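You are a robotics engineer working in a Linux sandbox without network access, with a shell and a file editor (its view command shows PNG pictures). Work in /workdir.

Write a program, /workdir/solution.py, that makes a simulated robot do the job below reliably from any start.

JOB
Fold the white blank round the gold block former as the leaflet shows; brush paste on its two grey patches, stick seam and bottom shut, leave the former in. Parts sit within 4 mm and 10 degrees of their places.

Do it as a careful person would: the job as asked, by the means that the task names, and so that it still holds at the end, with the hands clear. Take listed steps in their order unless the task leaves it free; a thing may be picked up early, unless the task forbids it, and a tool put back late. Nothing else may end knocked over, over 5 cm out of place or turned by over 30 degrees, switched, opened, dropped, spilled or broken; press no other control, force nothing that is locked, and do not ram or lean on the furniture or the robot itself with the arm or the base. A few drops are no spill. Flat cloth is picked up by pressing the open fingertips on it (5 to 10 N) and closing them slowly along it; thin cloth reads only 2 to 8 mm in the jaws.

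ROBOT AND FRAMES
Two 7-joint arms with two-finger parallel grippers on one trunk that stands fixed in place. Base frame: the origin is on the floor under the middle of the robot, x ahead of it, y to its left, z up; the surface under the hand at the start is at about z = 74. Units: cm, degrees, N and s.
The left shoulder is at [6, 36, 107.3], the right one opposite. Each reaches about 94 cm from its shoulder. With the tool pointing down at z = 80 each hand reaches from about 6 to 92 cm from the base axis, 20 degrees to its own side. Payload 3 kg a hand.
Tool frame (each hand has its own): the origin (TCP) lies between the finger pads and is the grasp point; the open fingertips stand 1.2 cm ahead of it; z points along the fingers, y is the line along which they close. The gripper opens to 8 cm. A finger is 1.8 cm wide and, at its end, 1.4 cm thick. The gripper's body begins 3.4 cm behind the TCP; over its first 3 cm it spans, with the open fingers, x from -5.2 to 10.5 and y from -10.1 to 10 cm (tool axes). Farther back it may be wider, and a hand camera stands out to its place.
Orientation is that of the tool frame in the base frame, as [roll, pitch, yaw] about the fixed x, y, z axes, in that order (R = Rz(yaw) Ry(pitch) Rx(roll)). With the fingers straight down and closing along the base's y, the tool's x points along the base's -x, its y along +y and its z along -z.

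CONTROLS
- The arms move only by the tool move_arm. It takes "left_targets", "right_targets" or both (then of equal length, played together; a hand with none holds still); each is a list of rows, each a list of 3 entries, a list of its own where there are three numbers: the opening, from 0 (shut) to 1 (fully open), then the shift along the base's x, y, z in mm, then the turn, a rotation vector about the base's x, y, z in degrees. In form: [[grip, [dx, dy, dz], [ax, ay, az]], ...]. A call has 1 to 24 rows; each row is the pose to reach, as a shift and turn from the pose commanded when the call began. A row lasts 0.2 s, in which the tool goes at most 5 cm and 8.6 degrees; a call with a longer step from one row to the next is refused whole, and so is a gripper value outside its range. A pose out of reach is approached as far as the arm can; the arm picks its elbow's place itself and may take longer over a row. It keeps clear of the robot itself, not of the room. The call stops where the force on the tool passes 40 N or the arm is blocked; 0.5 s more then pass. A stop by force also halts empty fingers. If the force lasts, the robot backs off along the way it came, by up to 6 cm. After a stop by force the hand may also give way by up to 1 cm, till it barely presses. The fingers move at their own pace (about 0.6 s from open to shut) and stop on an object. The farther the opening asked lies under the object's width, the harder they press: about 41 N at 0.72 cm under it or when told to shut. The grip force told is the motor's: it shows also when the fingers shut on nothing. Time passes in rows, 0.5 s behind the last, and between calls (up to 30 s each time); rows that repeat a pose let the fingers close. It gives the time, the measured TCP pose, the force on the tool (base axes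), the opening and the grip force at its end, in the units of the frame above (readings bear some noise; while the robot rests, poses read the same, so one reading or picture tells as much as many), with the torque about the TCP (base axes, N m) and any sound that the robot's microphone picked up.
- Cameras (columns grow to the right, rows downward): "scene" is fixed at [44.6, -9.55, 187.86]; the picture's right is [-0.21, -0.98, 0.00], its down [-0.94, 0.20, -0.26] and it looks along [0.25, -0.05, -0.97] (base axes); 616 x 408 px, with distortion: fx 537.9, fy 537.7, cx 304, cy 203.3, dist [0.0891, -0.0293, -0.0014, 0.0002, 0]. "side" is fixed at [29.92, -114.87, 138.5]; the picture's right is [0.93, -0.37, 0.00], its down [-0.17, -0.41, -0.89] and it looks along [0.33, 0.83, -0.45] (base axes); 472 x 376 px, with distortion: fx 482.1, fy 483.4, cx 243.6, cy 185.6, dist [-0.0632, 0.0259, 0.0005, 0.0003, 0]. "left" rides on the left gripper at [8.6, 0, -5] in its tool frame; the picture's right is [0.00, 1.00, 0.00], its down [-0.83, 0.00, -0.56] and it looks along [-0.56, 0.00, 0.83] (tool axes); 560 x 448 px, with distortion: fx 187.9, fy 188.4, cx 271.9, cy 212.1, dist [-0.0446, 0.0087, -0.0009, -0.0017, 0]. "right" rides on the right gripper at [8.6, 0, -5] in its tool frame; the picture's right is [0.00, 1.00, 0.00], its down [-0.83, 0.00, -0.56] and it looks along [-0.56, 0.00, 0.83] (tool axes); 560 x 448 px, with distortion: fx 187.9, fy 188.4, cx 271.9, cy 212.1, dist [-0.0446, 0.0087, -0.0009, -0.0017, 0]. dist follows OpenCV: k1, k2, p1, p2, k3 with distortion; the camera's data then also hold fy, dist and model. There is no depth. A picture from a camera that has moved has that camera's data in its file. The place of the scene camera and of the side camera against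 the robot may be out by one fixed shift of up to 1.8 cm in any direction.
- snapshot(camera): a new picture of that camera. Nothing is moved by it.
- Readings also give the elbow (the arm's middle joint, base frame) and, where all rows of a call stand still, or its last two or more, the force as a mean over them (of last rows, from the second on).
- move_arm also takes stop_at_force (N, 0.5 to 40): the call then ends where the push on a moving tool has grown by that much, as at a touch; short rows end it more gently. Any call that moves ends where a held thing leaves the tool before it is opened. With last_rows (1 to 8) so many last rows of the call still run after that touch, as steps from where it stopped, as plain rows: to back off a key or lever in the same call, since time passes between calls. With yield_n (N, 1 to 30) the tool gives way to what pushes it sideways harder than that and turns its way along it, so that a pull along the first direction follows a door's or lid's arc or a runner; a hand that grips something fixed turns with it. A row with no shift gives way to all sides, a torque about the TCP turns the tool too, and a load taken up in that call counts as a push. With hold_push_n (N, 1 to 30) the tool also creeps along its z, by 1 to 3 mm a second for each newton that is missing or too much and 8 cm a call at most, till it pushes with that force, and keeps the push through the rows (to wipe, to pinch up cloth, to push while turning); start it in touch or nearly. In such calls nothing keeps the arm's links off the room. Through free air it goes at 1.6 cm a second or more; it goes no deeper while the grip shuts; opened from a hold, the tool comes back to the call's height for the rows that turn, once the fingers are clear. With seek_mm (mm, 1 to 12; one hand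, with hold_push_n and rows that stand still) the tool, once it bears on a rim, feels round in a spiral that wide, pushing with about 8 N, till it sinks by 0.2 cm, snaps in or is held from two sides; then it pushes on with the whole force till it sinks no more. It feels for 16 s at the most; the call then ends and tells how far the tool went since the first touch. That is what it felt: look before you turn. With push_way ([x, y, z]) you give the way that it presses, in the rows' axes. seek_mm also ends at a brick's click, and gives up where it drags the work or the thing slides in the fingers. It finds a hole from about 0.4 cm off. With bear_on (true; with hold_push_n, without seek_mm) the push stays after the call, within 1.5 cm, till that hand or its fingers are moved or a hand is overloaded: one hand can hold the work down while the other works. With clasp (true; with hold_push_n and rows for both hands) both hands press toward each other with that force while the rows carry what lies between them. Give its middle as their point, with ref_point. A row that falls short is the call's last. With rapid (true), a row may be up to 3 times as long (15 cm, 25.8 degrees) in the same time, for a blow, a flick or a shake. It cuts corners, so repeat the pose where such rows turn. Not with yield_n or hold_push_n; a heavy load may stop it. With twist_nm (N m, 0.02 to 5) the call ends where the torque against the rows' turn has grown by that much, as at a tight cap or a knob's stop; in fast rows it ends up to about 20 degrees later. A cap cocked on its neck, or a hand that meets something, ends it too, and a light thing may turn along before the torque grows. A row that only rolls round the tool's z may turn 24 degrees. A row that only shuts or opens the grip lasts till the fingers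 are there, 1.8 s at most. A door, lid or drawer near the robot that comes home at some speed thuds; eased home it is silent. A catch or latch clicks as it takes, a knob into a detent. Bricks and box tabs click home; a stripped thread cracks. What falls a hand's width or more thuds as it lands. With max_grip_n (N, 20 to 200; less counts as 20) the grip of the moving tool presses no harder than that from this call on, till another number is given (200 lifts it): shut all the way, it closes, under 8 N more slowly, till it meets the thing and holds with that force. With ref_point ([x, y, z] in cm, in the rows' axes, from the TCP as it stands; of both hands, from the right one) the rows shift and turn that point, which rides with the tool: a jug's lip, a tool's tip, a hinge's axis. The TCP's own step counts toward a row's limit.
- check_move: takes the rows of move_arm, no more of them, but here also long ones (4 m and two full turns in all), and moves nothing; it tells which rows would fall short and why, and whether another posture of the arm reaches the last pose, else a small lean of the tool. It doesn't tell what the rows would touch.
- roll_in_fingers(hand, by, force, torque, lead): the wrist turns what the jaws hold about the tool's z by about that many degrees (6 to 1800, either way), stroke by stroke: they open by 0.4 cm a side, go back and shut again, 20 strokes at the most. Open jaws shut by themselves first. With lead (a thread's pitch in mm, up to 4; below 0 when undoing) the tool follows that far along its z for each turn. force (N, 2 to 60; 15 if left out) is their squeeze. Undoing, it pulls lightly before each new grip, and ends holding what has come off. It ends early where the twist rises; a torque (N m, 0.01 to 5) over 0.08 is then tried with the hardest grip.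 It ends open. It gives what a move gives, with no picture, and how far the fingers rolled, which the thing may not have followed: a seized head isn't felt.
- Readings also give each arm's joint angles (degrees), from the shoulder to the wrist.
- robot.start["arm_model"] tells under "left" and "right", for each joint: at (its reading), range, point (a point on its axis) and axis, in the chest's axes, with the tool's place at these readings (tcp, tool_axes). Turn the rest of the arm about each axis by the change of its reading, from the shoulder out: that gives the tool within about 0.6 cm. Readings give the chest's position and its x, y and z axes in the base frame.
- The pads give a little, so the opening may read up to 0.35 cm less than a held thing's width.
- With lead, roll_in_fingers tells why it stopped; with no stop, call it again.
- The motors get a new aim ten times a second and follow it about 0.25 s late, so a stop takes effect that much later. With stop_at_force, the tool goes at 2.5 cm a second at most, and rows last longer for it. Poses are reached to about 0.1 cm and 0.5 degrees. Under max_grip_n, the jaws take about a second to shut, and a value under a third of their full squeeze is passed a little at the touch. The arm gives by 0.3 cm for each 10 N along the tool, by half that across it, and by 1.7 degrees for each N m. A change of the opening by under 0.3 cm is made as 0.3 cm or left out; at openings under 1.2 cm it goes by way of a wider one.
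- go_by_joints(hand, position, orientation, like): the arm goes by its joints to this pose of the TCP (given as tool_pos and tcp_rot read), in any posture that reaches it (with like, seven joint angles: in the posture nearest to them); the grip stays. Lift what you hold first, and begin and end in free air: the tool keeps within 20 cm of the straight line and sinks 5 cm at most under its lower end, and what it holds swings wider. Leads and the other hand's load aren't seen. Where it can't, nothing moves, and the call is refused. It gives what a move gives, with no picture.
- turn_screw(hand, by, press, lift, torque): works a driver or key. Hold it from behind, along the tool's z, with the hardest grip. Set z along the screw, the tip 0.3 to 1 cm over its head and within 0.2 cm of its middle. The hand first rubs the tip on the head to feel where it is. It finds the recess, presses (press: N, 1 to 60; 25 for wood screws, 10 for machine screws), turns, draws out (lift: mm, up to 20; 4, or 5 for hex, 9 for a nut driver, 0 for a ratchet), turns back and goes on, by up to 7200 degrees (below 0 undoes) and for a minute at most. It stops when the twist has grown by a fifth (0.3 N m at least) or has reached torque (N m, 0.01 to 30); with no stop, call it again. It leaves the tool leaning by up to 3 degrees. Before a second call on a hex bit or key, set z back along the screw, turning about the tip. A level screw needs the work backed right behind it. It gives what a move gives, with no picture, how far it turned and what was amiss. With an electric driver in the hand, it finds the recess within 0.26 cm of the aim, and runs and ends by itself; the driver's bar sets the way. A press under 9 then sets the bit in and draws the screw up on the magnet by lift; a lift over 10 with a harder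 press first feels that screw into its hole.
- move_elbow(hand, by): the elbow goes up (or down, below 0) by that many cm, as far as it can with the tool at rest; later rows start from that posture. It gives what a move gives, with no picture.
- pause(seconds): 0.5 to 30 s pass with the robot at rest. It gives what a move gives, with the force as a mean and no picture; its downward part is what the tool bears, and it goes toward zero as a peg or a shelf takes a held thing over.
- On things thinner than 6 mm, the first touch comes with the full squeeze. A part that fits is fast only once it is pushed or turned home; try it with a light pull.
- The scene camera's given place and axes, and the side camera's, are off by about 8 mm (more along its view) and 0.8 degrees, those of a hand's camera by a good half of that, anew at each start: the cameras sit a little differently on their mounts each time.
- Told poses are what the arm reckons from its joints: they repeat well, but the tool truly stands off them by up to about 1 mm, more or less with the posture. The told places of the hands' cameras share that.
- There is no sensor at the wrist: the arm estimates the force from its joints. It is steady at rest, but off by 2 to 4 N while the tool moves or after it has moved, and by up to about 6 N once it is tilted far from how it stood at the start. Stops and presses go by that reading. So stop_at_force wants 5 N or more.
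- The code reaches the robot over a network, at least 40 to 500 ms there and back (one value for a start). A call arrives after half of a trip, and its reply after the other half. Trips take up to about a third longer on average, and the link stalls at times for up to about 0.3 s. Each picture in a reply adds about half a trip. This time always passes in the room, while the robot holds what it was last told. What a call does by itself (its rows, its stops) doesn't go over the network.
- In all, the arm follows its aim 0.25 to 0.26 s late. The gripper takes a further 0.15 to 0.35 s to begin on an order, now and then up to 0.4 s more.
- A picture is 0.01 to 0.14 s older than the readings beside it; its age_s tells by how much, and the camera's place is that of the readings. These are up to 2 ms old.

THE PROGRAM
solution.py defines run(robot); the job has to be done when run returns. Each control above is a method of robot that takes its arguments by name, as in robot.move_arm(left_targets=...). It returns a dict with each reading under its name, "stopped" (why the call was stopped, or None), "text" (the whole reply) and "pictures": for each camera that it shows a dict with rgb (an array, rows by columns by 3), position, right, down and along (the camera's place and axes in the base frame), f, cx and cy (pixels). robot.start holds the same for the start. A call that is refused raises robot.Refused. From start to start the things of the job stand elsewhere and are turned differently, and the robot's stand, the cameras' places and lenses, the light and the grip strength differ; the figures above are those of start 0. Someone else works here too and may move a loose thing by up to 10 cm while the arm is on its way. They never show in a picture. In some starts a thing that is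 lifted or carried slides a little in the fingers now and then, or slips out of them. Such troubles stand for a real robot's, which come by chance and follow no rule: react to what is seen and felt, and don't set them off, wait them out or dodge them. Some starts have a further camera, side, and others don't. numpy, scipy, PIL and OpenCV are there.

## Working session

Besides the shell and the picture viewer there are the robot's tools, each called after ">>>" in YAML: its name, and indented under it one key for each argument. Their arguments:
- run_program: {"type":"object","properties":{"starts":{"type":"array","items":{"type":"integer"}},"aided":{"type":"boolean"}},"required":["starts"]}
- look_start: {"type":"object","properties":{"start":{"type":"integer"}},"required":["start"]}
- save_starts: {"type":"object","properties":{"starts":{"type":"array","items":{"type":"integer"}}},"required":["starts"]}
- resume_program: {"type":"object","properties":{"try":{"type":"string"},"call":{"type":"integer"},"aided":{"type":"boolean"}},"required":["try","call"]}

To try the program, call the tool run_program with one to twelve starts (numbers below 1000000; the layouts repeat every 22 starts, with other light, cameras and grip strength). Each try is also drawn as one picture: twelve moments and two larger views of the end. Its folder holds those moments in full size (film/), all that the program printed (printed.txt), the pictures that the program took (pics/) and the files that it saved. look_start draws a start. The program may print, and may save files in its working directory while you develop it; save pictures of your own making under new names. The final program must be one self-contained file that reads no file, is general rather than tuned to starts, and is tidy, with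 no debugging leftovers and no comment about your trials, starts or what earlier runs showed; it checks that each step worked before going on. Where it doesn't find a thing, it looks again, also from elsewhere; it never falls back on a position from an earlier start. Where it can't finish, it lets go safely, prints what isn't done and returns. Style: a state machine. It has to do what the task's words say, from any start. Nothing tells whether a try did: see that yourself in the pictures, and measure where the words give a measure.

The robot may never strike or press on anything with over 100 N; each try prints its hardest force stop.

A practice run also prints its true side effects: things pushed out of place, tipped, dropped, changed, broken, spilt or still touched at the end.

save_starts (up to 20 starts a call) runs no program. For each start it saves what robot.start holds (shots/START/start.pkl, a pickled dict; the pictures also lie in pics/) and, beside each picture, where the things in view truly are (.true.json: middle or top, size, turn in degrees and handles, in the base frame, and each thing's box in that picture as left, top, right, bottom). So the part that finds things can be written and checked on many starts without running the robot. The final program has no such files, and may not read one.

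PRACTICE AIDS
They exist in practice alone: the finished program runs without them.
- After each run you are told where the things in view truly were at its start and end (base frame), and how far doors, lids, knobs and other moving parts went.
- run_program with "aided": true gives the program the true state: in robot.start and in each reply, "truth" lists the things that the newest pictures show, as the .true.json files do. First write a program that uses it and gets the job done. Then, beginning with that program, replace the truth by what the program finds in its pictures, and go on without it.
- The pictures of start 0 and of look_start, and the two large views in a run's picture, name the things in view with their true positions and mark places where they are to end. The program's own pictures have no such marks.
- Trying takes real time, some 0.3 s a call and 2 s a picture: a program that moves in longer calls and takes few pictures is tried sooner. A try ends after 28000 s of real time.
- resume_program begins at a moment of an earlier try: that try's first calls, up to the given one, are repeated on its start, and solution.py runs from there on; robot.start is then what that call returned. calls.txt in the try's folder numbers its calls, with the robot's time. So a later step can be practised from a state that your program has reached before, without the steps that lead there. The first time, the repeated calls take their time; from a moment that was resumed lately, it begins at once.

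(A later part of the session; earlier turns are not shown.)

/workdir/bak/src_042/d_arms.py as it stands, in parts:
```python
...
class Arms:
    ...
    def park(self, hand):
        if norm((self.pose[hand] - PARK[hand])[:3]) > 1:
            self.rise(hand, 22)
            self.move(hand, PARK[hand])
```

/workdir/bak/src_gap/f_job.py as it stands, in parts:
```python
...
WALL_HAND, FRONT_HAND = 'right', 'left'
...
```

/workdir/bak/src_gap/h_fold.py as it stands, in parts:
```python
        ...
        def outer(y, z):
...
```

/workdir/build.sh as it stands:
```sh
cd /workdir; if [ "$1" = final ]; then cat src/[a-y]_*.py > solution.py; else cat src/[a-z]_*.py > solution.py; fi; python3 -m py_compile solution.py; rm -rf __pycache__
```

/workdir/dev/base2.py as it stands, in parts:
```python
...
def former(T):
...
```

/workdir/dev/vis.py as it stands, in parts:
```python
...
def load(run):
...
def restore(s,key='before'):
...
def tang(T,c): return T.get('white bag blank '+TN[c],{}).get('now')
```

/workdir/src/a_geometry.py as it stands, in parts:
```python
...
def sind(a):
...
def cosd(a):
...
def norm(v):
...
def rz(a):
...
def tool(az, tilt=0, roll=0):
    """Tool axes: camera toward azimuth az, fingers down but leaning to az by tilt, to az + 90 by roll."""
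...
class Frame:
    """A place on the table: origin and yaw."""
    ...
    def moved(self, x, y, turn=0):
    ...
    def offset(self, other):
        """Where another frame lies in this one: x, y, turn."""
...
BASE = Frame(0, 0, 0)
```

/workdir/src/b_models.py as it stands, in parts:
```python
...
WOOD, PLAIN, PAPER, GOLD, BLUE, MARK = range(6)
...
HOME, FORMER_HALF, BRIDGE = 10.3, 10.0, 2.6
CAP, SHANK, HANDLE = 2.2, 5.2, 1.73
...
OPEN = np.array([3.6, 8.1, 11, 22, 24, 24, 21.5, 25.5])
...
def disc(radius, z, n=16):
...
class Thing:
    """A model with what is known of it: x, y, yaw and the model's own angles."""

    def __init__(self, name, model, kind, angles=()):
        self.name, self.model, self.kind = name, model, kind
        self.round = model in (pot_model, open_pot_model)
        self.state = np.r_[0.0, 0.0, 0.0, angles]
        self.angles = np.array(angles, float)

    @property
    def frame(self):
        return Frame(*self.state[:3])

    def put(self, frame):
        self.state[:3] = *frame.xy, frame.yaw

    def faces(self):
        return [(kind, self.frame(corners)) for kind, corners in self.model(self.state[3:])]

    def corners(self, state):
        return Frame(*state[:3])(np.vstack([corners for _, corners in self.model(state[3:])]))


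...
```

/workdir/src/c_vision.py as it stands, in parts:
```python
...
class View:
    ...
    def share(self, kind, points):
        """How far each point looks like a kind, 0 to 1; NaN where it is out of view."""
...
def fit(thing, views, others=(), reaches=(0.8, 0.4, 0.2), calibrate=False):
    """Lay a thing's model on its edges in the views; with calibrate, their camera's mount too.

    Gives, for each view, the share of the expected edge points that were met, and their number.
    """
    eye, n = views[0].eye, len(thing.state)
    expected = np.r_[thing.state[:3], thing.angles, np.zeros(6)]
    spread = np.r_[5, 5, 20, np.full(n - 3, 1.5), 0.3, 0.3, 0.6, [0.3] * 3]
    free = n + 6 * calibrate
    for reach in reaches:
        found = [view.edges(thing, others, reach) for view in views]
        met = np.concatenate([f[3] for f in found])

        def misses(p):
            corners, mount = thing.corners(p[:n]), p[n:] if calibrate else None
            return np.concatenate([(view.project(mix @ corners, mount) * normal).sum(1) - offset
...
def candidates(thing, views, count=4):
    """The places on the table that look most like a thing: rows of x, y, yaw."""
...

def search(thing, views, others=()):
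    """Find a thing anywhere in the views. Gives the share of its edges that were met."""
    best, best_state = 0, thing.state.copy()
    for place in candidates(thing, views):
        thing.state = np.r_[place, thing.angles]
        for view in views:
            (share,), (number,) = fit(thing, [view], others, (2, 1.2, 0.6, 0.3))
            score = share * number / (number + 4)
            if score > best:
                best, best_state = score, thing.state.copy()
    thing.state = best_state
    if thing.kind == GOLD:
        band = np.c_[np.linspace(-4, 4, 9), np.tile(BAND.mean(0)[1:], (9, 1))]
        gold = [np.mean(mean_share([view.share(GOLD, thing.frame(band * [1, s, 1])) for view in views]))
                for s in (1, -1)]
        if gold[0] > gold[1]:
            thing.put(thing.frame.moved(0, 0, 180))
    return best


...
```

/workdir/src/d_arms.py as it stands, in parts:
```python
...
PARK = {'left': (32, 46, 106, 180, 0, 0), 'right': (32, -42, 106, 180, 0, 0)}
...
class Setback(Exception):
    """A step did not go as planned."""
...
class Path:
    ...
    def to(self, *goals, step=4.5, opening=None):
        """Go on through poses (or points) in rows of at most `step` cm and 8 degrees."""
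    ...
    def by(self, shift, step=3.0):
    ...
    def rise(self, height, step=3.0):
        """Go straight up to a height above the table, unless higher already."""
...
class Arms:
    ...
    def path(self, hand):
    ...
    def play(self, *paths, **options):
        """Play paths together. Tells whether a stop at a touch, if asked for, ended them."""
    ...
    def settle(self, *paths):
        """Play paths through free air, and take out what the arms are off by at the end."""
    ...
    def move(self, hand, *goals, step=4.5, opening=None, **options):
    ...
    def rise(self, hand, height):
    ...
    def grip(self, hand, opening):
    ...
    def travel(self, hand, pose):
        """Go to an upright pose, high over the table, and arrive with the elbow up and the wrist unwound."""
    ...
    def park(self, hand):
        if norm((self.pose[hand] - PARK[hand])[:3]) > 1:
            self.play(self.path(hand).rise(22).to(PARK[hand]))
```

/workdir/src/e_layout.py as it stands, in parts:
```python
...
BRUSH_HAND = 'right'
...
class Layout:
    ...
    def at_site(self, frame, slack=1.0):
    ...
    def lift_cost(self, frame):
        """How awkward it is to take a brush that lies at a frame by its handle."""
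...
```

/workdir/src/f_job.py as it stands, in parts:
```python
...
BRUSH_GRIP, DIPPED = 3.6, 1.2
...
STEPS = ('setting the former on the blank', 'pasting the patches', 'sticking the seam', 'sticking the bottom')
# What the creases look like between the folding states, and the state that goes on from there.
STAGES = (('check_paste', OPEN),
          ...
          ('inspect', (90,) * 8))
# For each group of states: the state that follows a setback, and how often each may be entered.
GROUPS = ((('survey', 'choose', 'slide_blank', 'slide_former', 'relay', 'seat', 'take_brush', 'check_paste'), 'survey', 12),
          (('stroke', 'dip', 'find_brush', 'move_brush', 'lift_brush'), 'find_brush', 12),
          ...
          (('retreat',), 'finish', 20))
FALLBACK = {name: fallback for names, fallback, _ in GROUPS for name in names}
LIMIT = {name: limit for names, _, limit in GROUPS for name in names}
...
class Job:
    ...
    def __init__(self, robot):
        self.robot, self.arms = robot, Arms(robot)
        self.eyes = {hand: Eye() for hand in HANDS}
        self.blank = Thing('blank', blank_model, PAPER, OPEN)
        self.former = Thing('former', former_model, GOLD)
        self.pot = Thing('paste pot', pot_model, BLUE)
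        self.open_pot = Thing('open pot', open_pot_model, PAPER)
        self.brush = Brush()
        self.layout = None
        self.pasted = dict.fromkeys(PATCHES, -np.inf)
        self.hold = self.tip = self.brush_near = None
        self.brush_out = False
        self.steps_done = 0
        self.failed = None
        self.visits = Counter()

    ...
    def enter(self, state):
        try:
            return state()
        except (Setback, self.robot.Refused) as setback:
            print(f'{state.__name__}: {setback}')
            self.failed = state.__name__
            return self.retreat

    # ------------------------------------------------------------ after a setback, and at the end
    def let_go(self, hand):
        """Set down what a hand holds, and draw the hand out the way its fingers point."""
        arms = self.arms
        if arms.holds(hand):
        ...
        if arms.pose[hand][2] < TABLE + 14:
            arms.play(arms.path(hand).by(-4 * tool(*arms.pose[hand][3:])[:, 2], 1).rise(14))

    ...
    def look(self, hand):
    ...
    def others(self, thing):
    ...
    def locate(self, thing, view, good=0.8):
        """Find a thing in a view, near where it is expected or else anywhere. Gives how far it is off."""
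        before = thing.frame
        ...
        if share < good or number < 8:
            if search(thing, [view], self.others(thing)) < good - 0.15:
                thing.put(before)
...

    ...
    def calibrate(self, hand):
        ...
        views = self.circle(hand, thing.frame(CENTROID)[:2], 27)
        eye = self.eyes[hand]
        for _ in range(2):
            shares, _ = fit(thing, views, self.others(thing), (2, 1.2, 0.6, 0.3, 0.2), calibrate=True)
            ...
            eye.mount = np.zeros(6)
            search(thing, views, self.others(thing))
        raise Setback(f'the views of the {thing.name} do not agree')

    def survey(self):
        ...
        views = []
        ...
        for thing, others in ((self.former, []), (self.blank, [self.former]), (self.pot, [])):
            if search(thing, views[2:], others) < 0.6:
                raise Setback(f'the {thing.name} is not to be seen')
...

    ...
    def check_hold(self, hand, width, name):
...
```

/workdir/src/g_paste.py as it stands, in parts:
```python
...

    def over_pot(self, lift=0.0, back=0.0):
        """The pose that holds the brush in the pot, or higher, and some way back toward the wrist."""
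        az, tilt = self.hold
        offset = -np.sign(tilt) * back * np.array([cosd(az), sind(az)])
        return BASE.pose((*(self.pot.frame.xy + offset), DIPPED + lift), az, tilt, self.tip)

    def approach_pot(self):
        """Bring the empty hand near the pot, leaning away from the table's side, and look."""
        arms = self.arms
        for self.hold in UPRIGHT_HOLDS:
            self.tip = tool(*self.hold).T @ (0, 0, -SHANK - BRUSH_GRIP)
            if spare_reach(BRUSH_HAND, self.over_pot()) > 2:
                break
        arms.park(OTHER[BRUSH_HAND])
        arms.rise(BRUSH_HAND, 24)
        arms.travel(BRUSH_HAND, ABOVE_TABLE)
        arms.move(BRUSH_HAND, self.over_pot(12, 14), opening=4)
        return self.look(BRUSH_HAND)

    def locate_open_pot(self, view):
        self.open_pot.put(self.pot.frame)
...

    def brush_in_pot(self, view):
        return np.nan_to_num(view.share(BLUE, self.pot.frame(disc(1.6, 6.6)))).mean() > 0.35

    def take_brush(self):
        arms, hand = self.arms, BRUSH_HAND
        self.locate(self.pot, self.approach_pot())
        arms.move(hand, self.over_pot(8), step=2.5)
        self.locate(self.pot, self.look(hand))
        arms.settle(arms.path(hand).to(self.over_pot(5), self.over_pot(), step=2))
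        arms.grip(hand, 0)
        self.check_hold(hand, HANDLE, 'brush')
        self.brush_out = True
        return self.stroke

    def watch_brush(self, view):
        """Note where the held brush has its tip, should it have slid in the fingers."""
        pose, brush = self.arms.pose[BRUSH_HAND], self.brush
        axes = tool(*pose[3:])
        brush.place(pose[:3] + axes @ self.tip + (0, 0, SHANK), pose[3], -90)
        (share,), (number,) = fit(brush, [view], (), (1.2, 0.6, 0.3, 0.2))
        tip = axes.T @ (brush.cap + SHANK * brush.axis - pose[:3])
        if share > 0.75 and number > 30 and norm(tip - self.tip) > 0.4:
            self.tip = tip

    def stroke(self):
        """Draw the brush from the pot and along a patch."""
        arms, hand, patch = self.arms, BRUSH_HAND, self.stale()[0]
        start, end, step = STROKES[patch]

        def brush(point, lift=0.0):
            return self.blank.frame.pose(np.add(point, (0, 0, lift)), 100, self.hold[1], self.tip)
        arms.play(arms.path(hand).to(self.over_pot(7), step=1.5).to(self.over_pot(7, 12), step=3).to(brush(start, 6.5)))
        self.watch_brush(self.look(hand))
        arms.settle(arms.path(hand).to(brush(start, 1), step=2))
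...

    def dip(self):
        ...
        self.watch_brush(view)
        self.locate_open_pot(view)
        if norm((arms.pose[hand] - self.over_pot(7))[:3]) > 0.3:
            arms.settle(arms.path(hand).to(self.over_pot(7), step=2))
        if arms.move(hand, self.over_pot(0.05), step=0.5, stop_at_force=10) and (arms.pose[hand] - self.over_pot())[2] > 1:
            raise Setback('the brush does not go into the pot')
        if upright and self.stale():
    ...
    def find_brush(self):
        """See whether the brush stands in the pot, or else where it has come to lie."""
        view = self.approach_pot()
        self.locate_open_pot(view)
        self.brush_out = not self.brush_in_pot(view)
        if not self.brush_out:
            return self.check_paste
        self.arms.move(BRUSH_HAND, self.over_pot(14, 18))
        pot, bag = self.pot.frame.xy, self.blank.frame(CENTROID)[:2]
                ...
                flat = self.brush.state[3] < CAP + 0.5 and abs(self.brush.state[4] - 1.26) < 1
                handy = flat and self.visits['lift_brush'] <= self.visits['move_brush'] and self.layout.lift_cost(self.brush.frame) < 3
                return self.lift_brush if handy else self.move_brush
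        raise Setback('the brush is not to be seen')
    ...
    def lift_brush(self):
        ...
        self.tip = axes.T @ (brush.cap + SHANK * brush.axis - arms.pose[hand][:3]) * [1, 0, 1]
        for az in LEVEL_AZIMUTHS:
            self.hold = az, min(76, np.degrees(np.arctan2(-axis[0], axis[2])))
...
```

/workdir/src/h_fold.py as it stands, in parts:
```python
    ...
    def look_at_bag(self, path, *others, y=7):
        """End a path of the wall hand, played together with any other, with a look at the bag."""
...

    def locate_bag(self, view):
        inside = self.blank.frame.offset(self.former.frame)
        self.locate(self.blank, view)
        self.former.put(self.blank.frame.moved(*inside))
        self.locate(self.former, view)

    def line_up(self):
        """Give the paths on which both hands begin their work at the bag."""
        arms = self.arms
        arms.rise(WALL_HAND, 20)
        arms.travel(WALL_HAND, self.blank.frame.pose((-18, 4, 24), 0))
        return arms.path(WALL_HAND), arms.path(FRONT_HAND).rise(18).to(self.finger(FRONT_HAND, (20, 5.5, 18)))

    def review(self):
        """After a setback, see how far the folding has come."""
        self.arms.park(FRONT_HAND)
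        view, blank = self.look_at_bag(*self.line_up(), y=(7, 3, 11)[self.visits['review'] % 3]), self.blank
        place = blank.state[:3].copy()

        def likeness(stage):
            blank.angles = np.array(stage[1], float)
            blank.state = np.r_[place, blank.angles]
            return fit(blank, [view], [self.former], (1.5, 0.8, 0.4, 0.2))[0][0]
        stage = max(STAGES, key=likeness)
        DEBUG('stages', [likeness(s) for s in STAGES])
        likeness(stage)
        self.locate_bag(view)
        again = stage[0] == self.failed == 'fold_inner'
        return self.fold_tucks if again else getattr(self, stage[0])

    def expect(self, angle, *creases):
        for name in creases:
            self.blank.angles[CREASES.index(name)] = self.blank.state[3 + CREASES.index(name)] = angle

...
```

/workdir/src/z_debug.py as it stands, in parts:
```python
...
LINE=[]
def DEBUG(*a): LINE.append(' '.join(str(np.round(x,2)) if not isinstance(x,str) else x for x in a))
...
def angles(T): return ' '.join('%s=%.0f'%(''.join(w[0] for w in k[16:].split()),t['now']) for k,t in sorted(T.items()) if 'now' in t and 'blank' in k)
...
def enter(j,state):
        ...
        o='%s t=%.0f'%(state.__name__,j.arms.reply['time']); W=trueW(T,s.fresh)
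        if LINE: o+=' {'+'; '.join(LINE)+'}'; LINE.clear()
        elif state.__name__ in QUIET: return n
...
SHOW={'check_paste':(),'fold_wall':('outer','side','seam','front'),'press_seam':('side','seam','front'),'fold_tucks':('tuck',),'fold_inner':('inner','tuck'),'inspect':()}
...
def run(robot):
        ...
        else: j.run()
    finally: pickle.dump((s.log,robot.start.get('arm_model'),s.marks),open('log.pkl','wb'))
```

```bash
cd /workdir; python3 - <<'E'
def sub(f,*pairs):
    s=open('src/'+f).read()
    for a,b in zip(pairs[::2],pairs[1::2]):
        if isinstance(a,tuple):
            i=s.index(a[0]); j=s.index(a[1],i); s=s[:i]+b+s[j:]
        else:
            assert s.count(a)==1,(f,a,s.count(a)); s=s.replace(a,b)
    open('src/'+f,'w').write(s)
import inspect
open('dev/ed.py','w').write('''def sub(f,*pairs):
    s=open('/workdir/src/'+f).read()
    for a,b in zip(pairs[::2],pairs[1::2]):
        if isinstance(a,tuple):
            i=s.index(a[0]); j=s.index(a[1],i) if a[1] else len(s); s=s[:i]+b+s[j:]
        else:
            assert s.count(a)==1,(f,a,s.count(a)); s=s.replace(a,b)
    open('/workdir/src/'+f,'w').write(s)
''')
sub('b_models.py',
'''        self.angles = np.array(angles, float)

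    @property
    def frame''','''        self.angles = np.array(angles, float)
        self.doubt = np.full(len(angles), 1.5)

    @property
    def frame''',
'''"""A model with what is known of it: x, y, yaw and the model's own angles."""''',
'''"""A model with its state (x, y, yaw and its own angles), the angles expected and the doubt in them."""''')
sub('c_vision.py',
"np.full(n - 3, 1.5), 0.3","thing.doubt, 0.3",
('def search(thing','    if thing.kind == GOLD'),'''def search(thing, views, others=(), guesses=()):
    """Find a thing at a guessed frame or anywhere else in the views. Gives the share of its edges that were met."""
    best, best_state = 0, thing.state.copy()
    for place in candidates(thing, views) + [(*frame.xy, frame.yaw) for frame in guesses]:
        thing.state = np.r_[place, thing.angles]
        for view in views:
            (share,), (number,) = fit(thing, [view], others, (2, 1.2, 0.6, 0.3))
            score = share * number / (number + 4)
            if score > best:
                best, best_state = score, thing.state.copy()
    thing.state = best_state
''')
sub('d_arms.py',"            self.play(self.path(hand).rise(22).to(PARK[hand]))","            self.rise(hand, 22)\n            self.travel(hand, PARK[hand])")
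sub('f_job.py',
('# What the creases look like','# For each group'),'''# How the creases may stand when the folding has been broken off, and where it is taken up again.
STAGES = (OPEN, (3.6, 8.1, 52, 52, 24, 24, 21.5, 25.5), (52, 52, 56, 56, 24, 24, 21.5, 25.5),
          (90, 90, 90, 90, 57, 57, 21.5, 25.5), (90, 90, 90, 90, 57, 57, 45, 35), (90,) * 8)
REDO = {'fold_wall': 'fold_wall', 'fold_front': 'fold_front', 'press_seam': 'fold_front', 'fold_tucks': 'fold_tucks',
        'fold_inner': 'fold_tucks', 'fold_outer': 'fold_inner', 'press_bottom': 'fold_inner', 'inspect': 'fold_inner'}
''',
('GROUPS = ','FALLBACK ='),'''GROUPS = ((('survey', 'choose', 'slide_blank', 'slide_former', 'relay', 'seat', 'check_paste'), 'survey', 12),
          (('take_brush', 'stroke', 'dip', 'find_brush', 'move_brush', 'lift_brush'), 'find_brush', 15),
          (REDO, 'review', 3), (('review',), 'review', 8), (('retreat',), 'finish', 25))
''',
"self.hold = self.tip = self.brush_near = None","self.hold = self.held = self.brush_near = None",
"        self.failed = None\n","        self.failed = self.redo = None\n",
"            self.failed = state.__name__\n","            self.failed = state.__name__\n            self.redo = REDO.get(self.failed, self.redo)\n",
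"self.others(thing)) < good - 0.15:","self.others(thing)) < 0.65:",
"search(thing, views, self.others(thing))\n        raise","search(thing, views, self.others(thing), [known])\n        raise",
'''        eye = self.eyes[hand]
        for _ in range(2):''','''        eye, known = self.eyes[hand], thing.frame
        for _ in range(2):''',
"            if search(thing, views[2:], others) < 0.6:","            if search(thing, views[2:], others, [thing.frame] + [other.frame.moved(0, -HOME) for other in others]) < 0.6:")
sub('g_paste.py',
('    def over_pot','    def approach_pot'),'''    def over_pot(self, lift=0.0, back=0.0):
        """The pose that holds the brush in the pot, or higher, and some way back toward the wrist.

        The part of the brush that is level with the pot's mouth is kept in its middle.
        """
        (az, tilt), (cap, tip) = self.hold, self.held
        xy = self.pot.frame.xy - np.sign(tilt) * back * np.array([cosd(az), sind(az)])
        return BASE.pose((*xy, DIPPED + max(lift, SHANK)), az, tilt, cap + (tip - cap) * min(lift / SHANK, 1))

    def brush_in_hand(self, pose):
        """Where the brush's cap and tip are in the axes of a hand at a pose."""
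        return (self.brush.cap + np.outer((0, SHANK), self.brush.axis) - pose[:3]) @ tool(*pose[3:])

''',
"            self.tip = tool(*self.hold).T @ (0, 0, -SHANK - BRUSH_GRIP)","            self.held = np.outer((BRUSH_GRIP, BRUSH_GRIP + SHANK), (0, 0, -1)) @ tool(*self.hold)",
"self.over_pot(12, 14), opening=4)","self.over_pot(12, 14), opening=5)",
('    def locate_open_pot','    def stroke'),'''    def brush_in_pot(self, view):
        return np.nan_to_num(view.share(BLUE, self.pot.frame(disc(1.6, 6.6)))).mean() > 0.1

    def locate_pot(self, view):
        """Find the pot, with or without the brush in it."""
        pot = self.open_pot if self.brush_out else self.pot
        pot.put(self.pot.frame)
        self.locate(pot, view, good=0.7 if self.brush_out else 0.55)
        self.pot.put(pot.frame)

    def take_brush(self):
        arms, hand = self.arms, BRUSH_HAND
        self.locate_pot(self.approach_pot())
        arms.move(hand, self.over_pot(8), step=2.5)
        self.locate_pot(self.look(hand))
        arms.settle(arms.path(hand).to(self.over_pot(5), self.over_pot(), step=2))
        arms.grip(hand, 0)
        self.check_hold(hand, HANDLE, 'brush')
        self.brush_out = True
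        return self.stroke

    def watch_brush(self, view):
        """Note how the brush sits in the fingers, should it have slid in them."""
        pose = self.arms.pose[BRUSH_HAND]
        cap, tip = pose[:3] + self.held @ tool(*pose[3:]).T
        ahead, _, up = (tip - cap) @ rz(pose[3])
        self.brush.place(cap, pose[3], np.degrees(np.arctan2(up, ahead)))
        (share,), (number,) = fit(self.brush, [view], (), (1.2, 0.6, 0.3, 0.2))
        DEBUG('held', share, number, norm(self.brush_in_hand(pose) - self.held))
        if share > 0.75 and number > 30 and norm(self.brush_in_hand(pose) - self.held).max() > 0.4:
            self.held = self.brush_in_hand(pose)

''',
"100, self.hold[1], self.tip)","100, self.hold[1], self.held[1])",
"        self.locate_open_pot(view)\n        if norm","        self.locate_pot(view)\n        if norm",
"if arms.move(hand, self.over_pot(0.05), step=0.5, stop_at_force=10) and (arms.pose[hand] - self.over_pot())[2] > 1:\n",
"met = arms.move(hand, self.over_pot(SHANK), self.over_pot(0.05), step=0.5, stop_at_force=10)\n        if met and (arms.pose[hand] - self.over_pot())[2] > 1:\n",
('        view = self.approach_pot()\n        self.locate_open','        self.arms.move(BRUSH_HAND, self.over_pot(14'),'''        view = self.approach_pot()
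        self.brush_out = not self.brush_in_pot(view)
        self.locate_pot(view)
        if not self.brush_out:
            return self.check_paste
''',
"                handy = flat and self.visits['lift_brush'] <= self.visits['move_brush'] and self.layout.lift_cost(self.brush.frame) < 3\n                return self.lift_brush if handy else self.move_brush",
"""                spare_moves = self.visits['move_brush'] - self.visits['lift_brush']
                handy = flat and self.layout.lift_cost(self.brush.frame) < 3 + 6 * max(spare_moves, 0)
                return self.lift_brush if handy and spare_moves > -3 else self.move_brush""",
('        axes = tool(*pose[3:])\n        axis = axes.T @ brush','        for az in LEVEL'),'''        self.held = self.brush_in_hand(arms.pose[hand]) * [1, 0, 1]
        axis = self.held[1] - self.held[0]
''')
sub('h_fold.py',
('    def locate_bag','    def line_up'),'''    def locate_bag(self, view):
        before = self.blank.frame
        inside = before.offset(self.former.frame)
        self.locate(self.blank, view)
        if not self.layout.at_site(self.blank.frame, 4):
            self.blank.put(before)
            raise Setback('the blank is not where it is to be folded')
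        self.former.put(self.blank.frame.moved(*inside))
        self.locate(self.former, view)

''',
('    def review','    def expect'),'''    def review(self):
        """After a setback, see where the bag lies and how its creases stand, and take the folding up again."""
        self.arms.park(FRONT_HAND)
        view, blank = self.look_at_bag(*self.line_up(), y=(7, 3, 11)[self.visits['review'] % 3]), self.blank
        before, inside = blank.frame, blank.frame.offset(self.former.frame)
        blank.doubt[-2:] = 10

        def likeness(angles):
            blank.angles = np.array(angles, float)
            blank.state = np.r_[before.xy, before.yaw, angles]
            return fit(blank, [view], [self.former], (3, 1.5, 0.8, 0.4, 0.2))[0][0]
        DEBUG('stages', [likeness(s) for s in STAGES])
        if likeness(max(STAGES, key=likeness)) < 0.7:
            blank.put(before)
            raise Setback('the bag is not to be made out')
        self.former.put(blank.frame.moved(*inside))
        self.locate_bag(view)
        return getattr(self, self.redo)

''')
E
sh build.sh; cat > /tmp/b.py <<'E'
exec(open('/workdir/dev/vis.py').read())
for n in (44,45,46,47,48,51):
    S=[s for s in load('047_start%d'%n) if s['state']=='review'][:2]
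    for s in S:
        if 'white bag blank' not in s['T']: continue
        (b,f,p),v=restore(s); before=b.frame; b.doubt[-2:]=10; R=[]
        t=s['T']['white bag blank']; B=Frame(*t['centre'][:2],t['yaw']).moved(0,-8.13)
        for a in STAGES:
            b.angles=np.array(a,float); b.state=np.r_[before.xy,before.yaw,a]
            R.append((fit(b,[v],[f],(3,1.5,.8,.4,.2))[0][0],B.offset(b.frame),b.state[-2:].copy()))
        k=np.argmax([r[0] for r in R]); print(n,np.array([r[0] for r in R]),R[k][1:],tang(s['T'],'inner'),tang(s['T'],'outer'),B.offset(before))
E
python3 /tmp/b.py
```

```text
44 [0.06 0.07 0.2  0.69 0.68 0.47] (array([ 0.62,  0.06, -0.26]), array([38.8, 16.7])) 43.4 30.3 [ 0.71 -2.41  1.15]
45 [0.05 0.06 0.07 0.94 0.95 0.63] (array([ 0.05, -0.16,  0.37]), array([43.98, 50.46])) 43.6 29.7 [ 0.3  -1.82  0.96]
45 [0.06 0.07 0.08 0.91 0.91 0.9 ] (array([ 0.13, -0.17, -0.03]), array([34.29, 35.  ])) 33.8 29.7 [0.71 0.69 2.43]
46 [0.13 0.09 0.11 0.91 0.92 0.58] (array([ 0.09,  0.05, -0.13]), array([44.52, 51.32])) 47.0 30.8 [ 0.33 -1.5   1.35]
46 [0.1  0.11 0.12 0.98 0.98 0.82] (array([ 0.  , -0.03, -0.32]), array([49.81, 29.02])) 49.8 30.8 [-0.98 -0.23 -4.1 ]
47 [0.1  0.14 0.2  0.86 0.92 0.91] (array([ 0.11, -0.17,  0.36]), array([43.55, 24.84])) 43.5 22.8 [-0.84 -0.48 -3.16]
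47 [0.13 0.12 0.11 0.82 0.93 0.83] (array([ 0.2 , -0.17,  0.38]), array([42.5 , 43.33])) 43.5 22.8 [ 0.15 -0.11  0.32]
48 [0.09 0.08 0.1  0.71 0.93 0.77] (array([-0.07, -0.08, -0.82]), array([40.51, 23.58])) 41.1 22.8 [-1.05 -0.42 -3.56]
48 [0.11 0.05 0.14 0.95 0.97 0.91] (array([-0.19, -0.15, -0.75]), array([35.16, 35.  ])) 34.1 22.9 [-0.14 -0.31 -0.7 ]
51 [0.04 0.1  0.12 0.82 0.87 0.63] (array([0.14, 0.14, 0.31]), array([42.61, 47.05])) 45.9 30.4 [ 0.25 -1.92  0.66]
51 [0.08 0.07 0.05 0.9  0.91 0.82] (array([ 0.29, -0.03,  0.82]), array([36.06, 35.  ])) 36.1 30.3 [ 0.54 -0.26  2.37]
```

```bash
cd /workdir; python3 - <<'E'
import sys; sys.path.insert(0,'dev'); sys.dont_write_bytecode=True
from ed import sub
sub('g_paste.py',"spare_moves > -3","spare_moves > -2")
sub('f_job.py',"arms.play(arms.path(hand).by(-4 * tool(*arms.pose[hand][3:])[:, 2], 1).rise(14))","arms.play(arms.path(hand).by((0, 0, 0.8), 0.4).by(-4 * tool(*arms.pose[hand][3:])[:, 2], 1).rise(14))")
sub('z_debug.py',"        if LINE: o+=","        if not VERBOSE and state.__name__ in('fold_wall','press_seam','fold_inner','fold_tucks','stroke','dip') and n!=j.retreat:\n            if state.__name__ not in('stroke','dip'): LINE.append(angles({k:T[k] for k in s.fresh if any(x in k for x in SHOW[state.__name__])}))\n            SAVED.extend(LINE); LINE.clear(); return n\n        if LINE: o+=",
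"LINE=[]","LINE=[]; SAVED=[]; VERBOSE=False",
"    finally: pickle.dump(","    finally: open('saved.txt','w').write('; '.join(SAVED)+'\\n'); pickle.dump(")
E
sh build.sh
```

```text
(no output)
```

>>> run_program:
  starts: [46,50,52,53,54]
  aided: true

```text
start 46: the program ran to its end; ended at 738 s after 352 calls; force stops 0; side effects: none; picture: runs/050_start46/film.png
truly, at the start (base frame, cm): white bag blank middle [68.5, -21.2, 74.0], turned -113.0 degrees; gold block former middle [73.0, 1.2, 76.6], turned 95.0 degrees; white bag blank inner bottom flap middle [53.6, -31.5, 76.0], turned to 21.5 degrees (shut 90.0, open 0.0); white bag blank front middle [62.5, -35.4, 75.4], turned to 8.1 degrees (shut 90.0, open 0.0); white bag blank left tuck middle [63.0, -10.6, 75.2], turned to 24.0 degrees (shut 90.0, open 0.0); white bag blank right tuck middle [57.0, -24.6, 74.8], turned to 24.0 degrees (shut 90.0, open 0.0); white bag blank right side middle [65.6, -28.4, 74.2], turned to 3.6 degrees (shut 90.0, open 0.0); white bag blank outer bottom flap middle [59.5, -17.3, 74.9], turned to 25.5 degrees (shut 90.0, open 0.0); white bag blank seam flap middle [73.5, -10.7, 75.9], turned to 22.0 degrees (shut 90.0, open 0.0); press board middle [65.8, 34.2, 74.8], turned -90.0 degrees; white bag blank left side middle [71.7, -14.1, 74.6], turned to 11.0 degrees (shut 90.0, open 0.0); paste pot brush middle [80.3, -48.9, 80.8], turned -96.0 degrees; blue banded bundle middle [79.5, 26.2, 75.1], turned -90.0 degrees; paste pot middle [80.3, -48.9, 77.1], turned -96.0 degrees; red banded bundle middle [79.5, 34.2, 75.1], turned -90.0 degrees
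truly, at the end (base frame, cm): white bag blank middle [47.9, -1.1, 74.0], turned 88.0 degrees; gold block former middle [45.7, -1.1, 76.7], turned 88.0 degrees
truly, parts that move: white bag blank inner bottom flap turns from 90 (shut) to 0 (open) degrees: 21.5 at the start, 21.5 to 89.6 on the way, 89.3 at the end; white bag blank front turns from 90 (shut) to 0 (open) degrees: 8.1 at the start, 8 to 89.2 on the way, 89 at the end; white bag blank left tuck turns from 90 (shut) to 0 (open) degrees: 24 at the start, 24 to 102.2 on the way, 88.9 at the end; white bag blank right tuck turns from 90 (shut) to 0 (open) degrees: 24 at the start, 24 to 110.1 on the way, 88.9 at the end; white bag blank right side turns from 90 (shut) to 0 (open) degrees: 3.6 at the start, 2.3 to 91.3 on the way, 91.2 at the end; white bag blank outer bottom flap turns from 90 (shut) to 0 (open) degrees: 25.5 at the start, 22.7 to 90.4 on the way, 89.8 at the end; white bag blank seam flap turns from 90 (shut) to 0 (open) degrees: 22 at the start, 22 to 92 on the way, 89.9 at the end; white bag blank left side turns from 90 (shut) to 0 (open) degrees: 11 at the start, 11 to 90.6 on the way, 89.9 at the end
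survey: the views of the blank do not agree
   TEXT 80 ['stopped in row 6 (right hand): the held thing left the tool; the commanded pose is now the measured one']
stroke: the move ended early: stopped in row 6 (right hand): the held thing left the tool; the commanded pose is now the measured one
find_brush t=133 true [80.2, -48.8, 80.8] 0
check_paste t=139 {paste [0. 0.]} err[-0.1   0.   -0.63] FinW[-0.06 10.53 -1.  ] 
   TEXT 99 ['heard: thud', 'stopped in row 17 (right hand): the held thing left the tool; the commanded pose is now the measured one']
stroke: the move ended early: stopped in row 17 (right hand): the held thing left the tool; the commanded pose is now the measured one
find_brush t=178 {brush [64.98 -7.35 76.21] 297.08 15.41} true [64.8, -6.9, 76.1] 103
find_brush t=228 {brush [68.5  -7.99 76.04] 179.15 14.12} true [69.0, -8.0, 76.1] 103
check_paste t=263 {paste [0. 0.]} err[-0.1   0.02 -0.63] FinW[-0.06 10.53 -1.  ] 
   TEXT 158 ['heard: thud, thud', 'stopped in row 16 (right hand): the held thing left the tool; the commanded pose is now the measured one']
stroke: the move ended early: stopped in row 16 (right hand): the held thing left the tool; the commanded pose is now the measured one
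find_brush t=300 {brush [65.27 -7.81 76.21] 295.54 15.06} true [65.0, -7.3, 76.1] 103
find_brush t=350 {brush [68.5  -9.47 76.17] 181.0 13.98} true [69.0, -9.4, 76.1] 103
check_paste t=388 {paste [0. 0.]} err[-0.1   0.04 -0.63] FinW[-0.06 10.53 -1.  ] 
   TEXT 219 ['stopped in row 13 (right hand): the held thing left the tool; the commanded pose is now the measured one']
stroke: the move ended early: stopped in row 13 (right hand): the held thing left the tool; the commanded pose is now the measured one
find_brush t=426 {brush [ 72.85 -21.78  76.16] 286.95 15.82} true [72.7, -21.3, 76.1] 103
find_brush t=473 {brush [ 71.39 -20.68  76.12] 404.92 13.82} true [71.1, -21.0, 76.1] 103
check_paste t=509 {paste [0. 0.]} err[-0.08  0.04 -0.63] FinW[-0.06 10.53 -1.  ] 
check_paste t=576 {paste [1.   0.84]} err[-0.14  0.04 -0.63] FinW[-0.06 10.53 -1.  ] 
inspect t=734 {push -0.01 age 154.4; outer 0.98; home 0.15} err[ 0.08  0.03 -0.08] FinW[-0.08 10.33  0.  ] 
The bag is folded and stuck, with the former in it.

start 50: the program ran to its end; ended at 570 s after 257 calls; force stops 0; side effects: none; picture: runs/050_start50/film.png
truly, at the start (base frame, cm): white bag blank middle [67.8, -21.5, 74.0], turned -91.0 degrees; gold block former middle [62.0, 8.7, 76.6], turned -32.0 degrees; white bag blank inner bottom flap middle [57.7, -36.7, 76.0], turned to 21.5 degrees (shut 90.0, open 0.0); white bag blank right tuck middle [58.4, -29.0, 74.8], turned to 24.0 degrees (shut 90.0, open 0.0); white bag blank outer bottom flap middle [57.9, -21.3, 74.9], turned to 25.5 degrees (shut 90.0, open 0.0); paste pot brush middle [64.0, -46.7, 80.8], turned -66.0 degrees; white bag blank left tuck middle [58.7, -13.7, 75.2], turned to 24.0 degrees (shut 90.0, open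 0.0); blue banded bundle middle [74.5, 31.2, 75.1], turned -90.0 degrees; white bag blank front middle [67.5, -37.0, 75.4], turned to 8.1 degrees (shut 90.0, open 0.0); white bag blank right side middle [67.7, -29.4, 74.2], turned to 3.6 degrees (shut 90.0, open 0.0); paste pot middle [64.0, -46.7, 77.1], turned -66.0 degrees; press board middle [60.8, 39.2, 74.8], turned -90.0 degrees; white bag blank left side middle [68.1, -13.9, 74.6], turned to 11.0 degrees (shut 90.0, open 0.0); red banded bundle middle [74.5, 39.2, 75.1], turned -90.0 degrees; white bag blank seam flap middle [68.5, -10.0, 75.9], turned to 22.0 degrees (shut 90.0, open 0.0); wing nut middle [84.6, 28.9, 76.0], turned 0.0 degrees
truly, at the end (base frame, cm): white bag blank middle [46.4, -0.6, 74.0], turned 90.0 degrees; gold block former middle [44.1, -0.7, 76.7], turned 90.0 degrees; paste pot brush middle [63.9, -46.8, 80.8], turned -76.0 degrees; press board middle [60.8, 39.2, 74.8], turned -90.0 degrees; paste pot middle [64.0, -46.7, 77.1], turned -66.0 degrees
truly, parts that move: white bag blank inner bottom flap turns from 90 (shut) to 0 (open) degrees: 21.5 at the start, 21.5 to 92.4 on the way, 91.9 at the end; white bag blank right tuck turns from 90 (shut) to 0 (open) degrees: 24 at the start, 24 to 113 on the way, 91.8 at the end; white bag blank outer bottom flap turns from 90 (shut) to 0 (open) degrees: 25.5 at the start, 17.7 to 91.2 on the way, 91.2 at the end; white bag blank left tuck turns from 90 (shut) to 0 (open) degrees: 24 at the start, 21.4 to 106.9 on the way, 91.8 at the end; white bag blank front turns from 90 (shut) to 0 (open) degrees: 8.1 at the start, 8.1 to 89.5 on the way, 88.4 at the end; white bag blank right side turns from 90 (shut) to 0 (open) degrees: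 3.6 at the start, 2.2 to 91.4 on the way, 91.3 at the end; white bag blank left side turns from 90 (shut) to 0 (open) degrees: 11 at the start, 9.9 to 90.8 on the way, 89.7 at the end; white bag blank seam flap turns from 90 (shut) to 0 (open) degrees: 22 at the start, 22 to 92.1 on the way, 88.7 at the end
   TEXT 28 ['stopped in row 5 (right hand): the held thing left the tool; the commanded pose is now the measured one']
seat: the move ended early: stopped in row 5 (right hand): the held thing left the tool; the commanded pose is now the measured one
   TEXT 31 ['left hand out of reach, approached as far as the arm can: row 10 (row 10: the arm would meet the other arm; short by 1.6 cm and 0.0 degree
survey: the move ended early: it fell short
   TEXT 82 ['heard: thud', 'stopped in row 16 (right hand): the held thing left the tool; the commanded pose is now the measured one']
stroke: the move ended early: stopped in row 16 (right hand): the held thing left the tool; the commanded pose is now the measured one
find_brush t=164 {brush [60.56 -5.06 75.92] 285.1 -2.04} true [60.4, -4.6, 76.2] 88
find_brush t=213 {brush [ 60.19 -16.84  76.01] 495.72 13.53} true [60.5, -17.1, 76.1] 103
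dip: the brush does not go into the pot
dip t=235 {held 0.0 0 [0. 0.]} err[-0.08 -0.   -0.22] FinW[-0.1  10.33  0.  ] ls=10 lt=21 obf=23 sf=22
find_brush t=246 true [64.1, -46.7, 80.8] 0
check_paste t=251 {paste [0. 0.]} err[ 0.04 -0.   -0.01] FinW[-0.1  10.33  0.  ] 
check_paste t=316 {paste [1.   0.84]} err[ 0.01  0.03 -0.  ] FinW[-0.1  10.33  0.  ] 
fold_inner: the finger does not bear on the bag
review: the former is not to be seen
review t=449 {bear 17.1; bear 3.6; stages [0.12 0.07 0.1  0.87 0.98 0.95]} err[0.15 0.03 0.04] FinW[-0.05 11.13  0.  ] f=88 ibf=48 ls=90 lt=61 obf=23 rs=91 rt=61 sf=89
review t=460 {stages [0.1  0.12 0.15 0.95 0.95 0.93]} err[ 0.11 -0.05  0.24] FinW[-0.05 11.13  0.  ] f=88 ibf=48 ls=90 lt=61 obf=23 rs=91 rt=61 sf=89
inspect t=566 {push -0.04 age 245.0; outer 0.96; home 0.15} err[ 0.05  0.1  -0.02] FinW[-0.1  10.43  0.  ] 
The bag is folded and stuck, with the former in it.

start 52: the program ran to its end; ended at 360 s after 139 calls; force stops 0; side effects: none; picture: runs/050_start52/film.png
truly, at the start (base frame, cm): white bag blank middle [65.6, -19.4, 74.0], turned -175.0 degrees; gold block former middle [62.4, 17.7, 76.6], turned 99.0 degrees; white bag blank front middle [50.1, -20.7, 75.4], turned to 8.1 degrees (shut 90.0, open 0.0); white bag blank right side middle [57.8, -20.2, 74.2], turned to 3.6 degrees (shut 90.0, open 0.0); white bag blank inner bottom flap middle [49.5, -11.0, 76.0], turned to 21.5 degrees (shut 90.0, open 0.0); white bag blank right tuck middle [57.2, -10.9, 74.8], turned to 24.0 degrees (shut 90.0, open 0.0); white bag blank outer bottom flap middle [64.8, -9.6, 74.9], turned to 25.5 degrees (shut 90.0, open 0.0); blue banded bundle middle [69.5, 31.2, 75.1], turned -90.0 degrees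; white bag blank left side middle [73.2, -19.0, 74.6], turned to 11.0 degrees (shut 90.0, open 0.0); paste pot brush middle [69.9, -44.7, 80.8], turned -116.0 degrees; white bag blank left tuck middle [72.4, -9.7, 75.2], turned to 24.0 degrees (shut 90.0, open 0.0); white bag blank seam flap middle [77.1, -19.0, 75.9], turned to 22.0 degrees (shut 90.0, open 0.0); press board middle [55.8, 39.2, 74.8], turned -90.0 degrees; paste pot middle [69.9, -44.7, 77.1], turned -116.0 degrees; wing nut middle [79.6, 28.9, 76.0], turned 0.0 degrees; red banded bundle middle [69.5, 39.2, 75.1], turned -90.0 degrees
truly, at the end (base frame, cm): white bag blank middle [47.4, -0.7, 74.0], turned 90.0 degrees; gold block former middle [45.3, -0.8, 76.7], turned 90.0 degrees; press board middle [55.8, 39.2, 74.8], turned -90.0 degrees; top board middle [55.8, 64.2, 75.1], turned -90.0 degrees
truly, parts that move: white bag blank front turns from 90 (shut) to 0 (open) degrees: 8.1 at the start, 7.9 to 89.2 on the way, 89.2 at the end; white bag blank right side turns from 90 (shut) to 0 (open) degrees: 3.6 at the start, 2.1 to 91.3 on the way, 91.1 at the end; white bag blank inner bottom flap turns from 90 (shut) to 0 (open) degrees: 21.5 at the start, 21.5 to 90.5 on the way, 87.9 at the end; white bag blank right tuck turns from 90 (shut) to 0 (open) degrees: 24 at the start, 24 to 103.4 on the way, 88.2 at the end; white bag blank outer bottom flap turns from 90 (shut) to 0 (open) degrees: 25.5 at the start, 22.7 to 90.7 on the way, 86.1 at the end; white bag blank left side turns from 90 (shut) to 0 (open) degrees: 11 at the start, 11 to 90.4 on the way, 90.2 at the end; white bag blank left tuck turns from 90 (shut) to 0 (open) degrees: 24 at the start, 24 to 95.9 on the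 way, 88.2 at the end; white bag blank seam flap turns from 90 (shut) to 0 (open) degrees: 22 at the start, 22 to 91.9 on the way, 89.7 at the end
check_paste t=176 {paste [1.   0.88]} err[-0.01  0.07 -0.12] FinW[-0.06 10.63  0.  ] 
inspect t=354 {push -0.02 age 173.7; outer 0.83; home 0.12} err[-0.13 -0.03 -0.73] FinW[-0.1  10.23  0.  ] 
The bag is folded and stuck, with the former in it.

start 53: the program ran to its end; ended at 322 s after 139 calls; force stops 0; side effects: none; picture: runs/050_start53/film.png
truly, at the start (base frame, cm): white bag blank middle [55.8, -16.5, 74.0], turned 56.0 degrees; gold block former middle [56.3, 11.4, 76.6], turned -27.0 degrees; paste pot brush middle [56.6, -37.7, 80.8], turned -104.0 degrees; paste pot middle [56.6, -37.7, 77.1], turned -104.0 degrees; white bag blank left tuck middle [59.2, -28.0, 75.2], turned to 24.0 degrees (shut 90.0, open 0.0); white bag blank seam flap middle [48.9, -25.8, 75.9], turned to 22.0 degrees (shut 90.0, open 0.0); white bag blank left side middle [51.3, -22.8, 74.6], turned to 11.0 degrees (shut 90.0, open 0.0); white bag blank outer bottom flap middle [63.9, -22.0, 74.9], turned to 25.5 degrees (shut 90.0, open 0.0); white bag blank front middle [64.4, -3.7, 75.4], turned to 8.1 degrees (shut 90.0, open 0.0); medium former middle [79.2, -67.5, 94.9], turned -90.0 degrees; white bag blank right side middle [60.0, -10.0, 74.2], turned to 3.6 degrees (shut 90.0, open 0.0); white bag blank right tuck middle [67.7, -15.3, 74.8], turned to 24.0 degrees (shut 90.0, open 0.0); leaflet middle [83.8, -20.2, 87.3], turned -95.0 degrees; blue banded bundle middle [69.5, 31.2, 75.1], turned -90.0 degrees; white bag blank inner bottom flap middle [72.4, -9.2, 76.0], turned to 21.5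 degrees (shut 90.0, open 0.0); press board middle [55.8, 39.2, 74.8], turned -90.0 degrees
truly, at the end (base frame, cm): white bag blank middle [44.5, -0.7, 74.0], turned 89.0 degrees; gold block former middle [42.3, -0.7, 76.7], turned 89.0 degrees; paste pot brush middle [56.7, -37.7, 80.8], turned -103.0 degrees; paste pot middle [56.6, -37.7, 77.1], turned -104.0 degrees; press board middle [55.8, 39.2, 74.8], turned -90.0 degrees; top board middle [55.8, 64.2, 75.1], turned -90.0 degrees
truly, parts that move: white bag blank left tuck turns from 90 (shut) to 0 (open) degrees: 24 at the start, 24 to 94.2 on the way, 88.6 at the end; white bag blank seam flap turns from 90 (shut) to 0 (open) degrees: 22 at the start, 22 to 91.6 on the way, 89.8 at the end; white bag blank left side turns from 90 (shut) to 0 (open) degrees: 11 at the start, 11 to 90.6 on the way, 90 at the end; white bag blank outer bottom flap turns from 90 (shut) to 0 (open) degrees: 25.5 at the start, 22.8 to 88.3 on the way, 88.3 at the end; white bag blank front turns from 90 (shut) to 0 (open) degrees: 8.1 at the start, 8 to 90 on the way, 89.9 at the end; white bag blank right side turns from 90 (shut) to 0 (open) degrees: 3.6 at the start, 2.2 to 91.4 on the way, 90.3 at the end; white bag blank right tuck turns from 90 (shut) to 0 (open) degrees: 24 at the start, 24 to 98 on the way, 88.6 at the end; white bag blank inner bottom flap turns from 90 (shut) to 0 (open) degrees: 21.5 at the start, 21.5 to 88.7 on the way, 88.7 at the end
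check_paste t=155 {paste [1.   0.84]} err[ 0.13 -0.13  0.31] FinW[-0.   10.33  0.  ] 
inspect t=318 {push 0.06 age 157.9; outer 0.94; home 0.04} err[ 0.05 -0.06 -0.21] FinW[-0.04 10.33  0.  ] 
The bag is folded and stuck, with the former in it.

start 54: the program ran to its end; ended at 323 s after 128 calls; force stops 0; side effects: none; picture: runs/050_start54/film.png
truly, at the start (base frame, cm): white bag blank middle [69.9, -0.3, 74.0], turned 91.0 degrees; gold block former middle [47.1, 14.0, 76.6], turned -29.0 degrees; paste pot brush middle [76.5, -31.4, 80.8], turned -116.0 degrees; paste pot middle [76.5, -31.4, 77.1], turned -116.0 degrees; white bag blank seam flap middle [69.6, -11.8, 75.9], turned to 22.0 degrees (shut 90.0, open 0.0); white bag blank left side middle [69.9, -8.0, 74.6], turned to 11.0 degrees (shut 90.0, open 0.0); white bag blank left tuck middle [79.2, -7.6, 75.2], turned to 24.0 degrees (shut 90.0, open 0.0); medium former middle [79.2, -57.5, 94.9], turned -90.0 degrees; press board middle [55.8, 49.2, 74.8], turned -90.0 degrees; leaflet middle [92.4, -10.5, 87.3], turned -91.0 degrees; blue banded bundle middle [69.5, 41.2, 75.1], turned -90.0 degrees; white bag blank front middle [69.5, 15.2, 75.4], turned to 8.1 degrees (shut 90.0, open 0.0); white bag blank outer bottom flap middle [79.7, 0.0, 74.9], turned to 25.5 degrees (shut 90.0, open 0.0); red banded bundle middle [69.5, 49.2, 75.1], turned -90.0 degrees; wing nut middle [79.6, 38.9, 76.0], turned 0.0 degrees; white bag blank right side middle [69.6, 7.5, 74.2], turned to 3.6 degrees (shut 90.0, open 0.0)
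truly, at the end (base frame, cm): white bag blank middle [47.7, 2.2, 74.0], turned 90.0 degrees; gold block former middle [45.5, 2.1, 76.7], turned 90.0 degrees; press board middle [55.8, 49.2, 74.8], turned -90.0 degrees
truly, parts that move: white bag blank seam flap turns from 90 (shut) to 0 (open) degrees: 22 at the start, 22 to 91.9 on the way, 89.1 at the end; white bag blank left side turns from 90 (shut) to 0 (open) degrees: 11 at the start, 11 to 90 on the way, 89.9 at the end; white bag blank left tuck turns from 90 (shut) to 0 (open) degrees: 24 at the start, 24 to 102.7 on the way, 88.9 at the end; white bag blank front turns from 90 (shut) to 0 (open) degrees: 8.1 at the start, 8 to 88.8 on the way, 88.7 at the end; white bag blank outer bottom flap turns from 90 (shut) to 0 (open) degrees: 25.5 at the start, 22.7 to 89.7 on the way, 89.7 at the end; white bag blank right side turns from 90 (shut) to 0 (open) degrees: 3.6 at the start, 2.3 to 91.3 on the way, 91.2 at the end; white bag blank inner bottom flap turns from 90 (shut) to 0 (open) degrees: 21.5 at the start, 21.5 to 90 on the way, 89.3 at the end; white bag blank right tuck turns from 90 (shut) to 0 (open) degrees: 24 at the start, 24 to 102.9 on the way, 88.9 at the end
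check_paste t=147 {paste [1.   0.84]} err[-0.13  0.1   0.3 ] FinW[-0.2  10.33  0.  ] 
inspect t=318 {push -0.04 age 168.0; outer 0.93; home -0.03} err[-0.06  0.13  0.84] FinW[-0.1  10.33  0.  ] 
The bag is folded and stuck, with the former in it.
```

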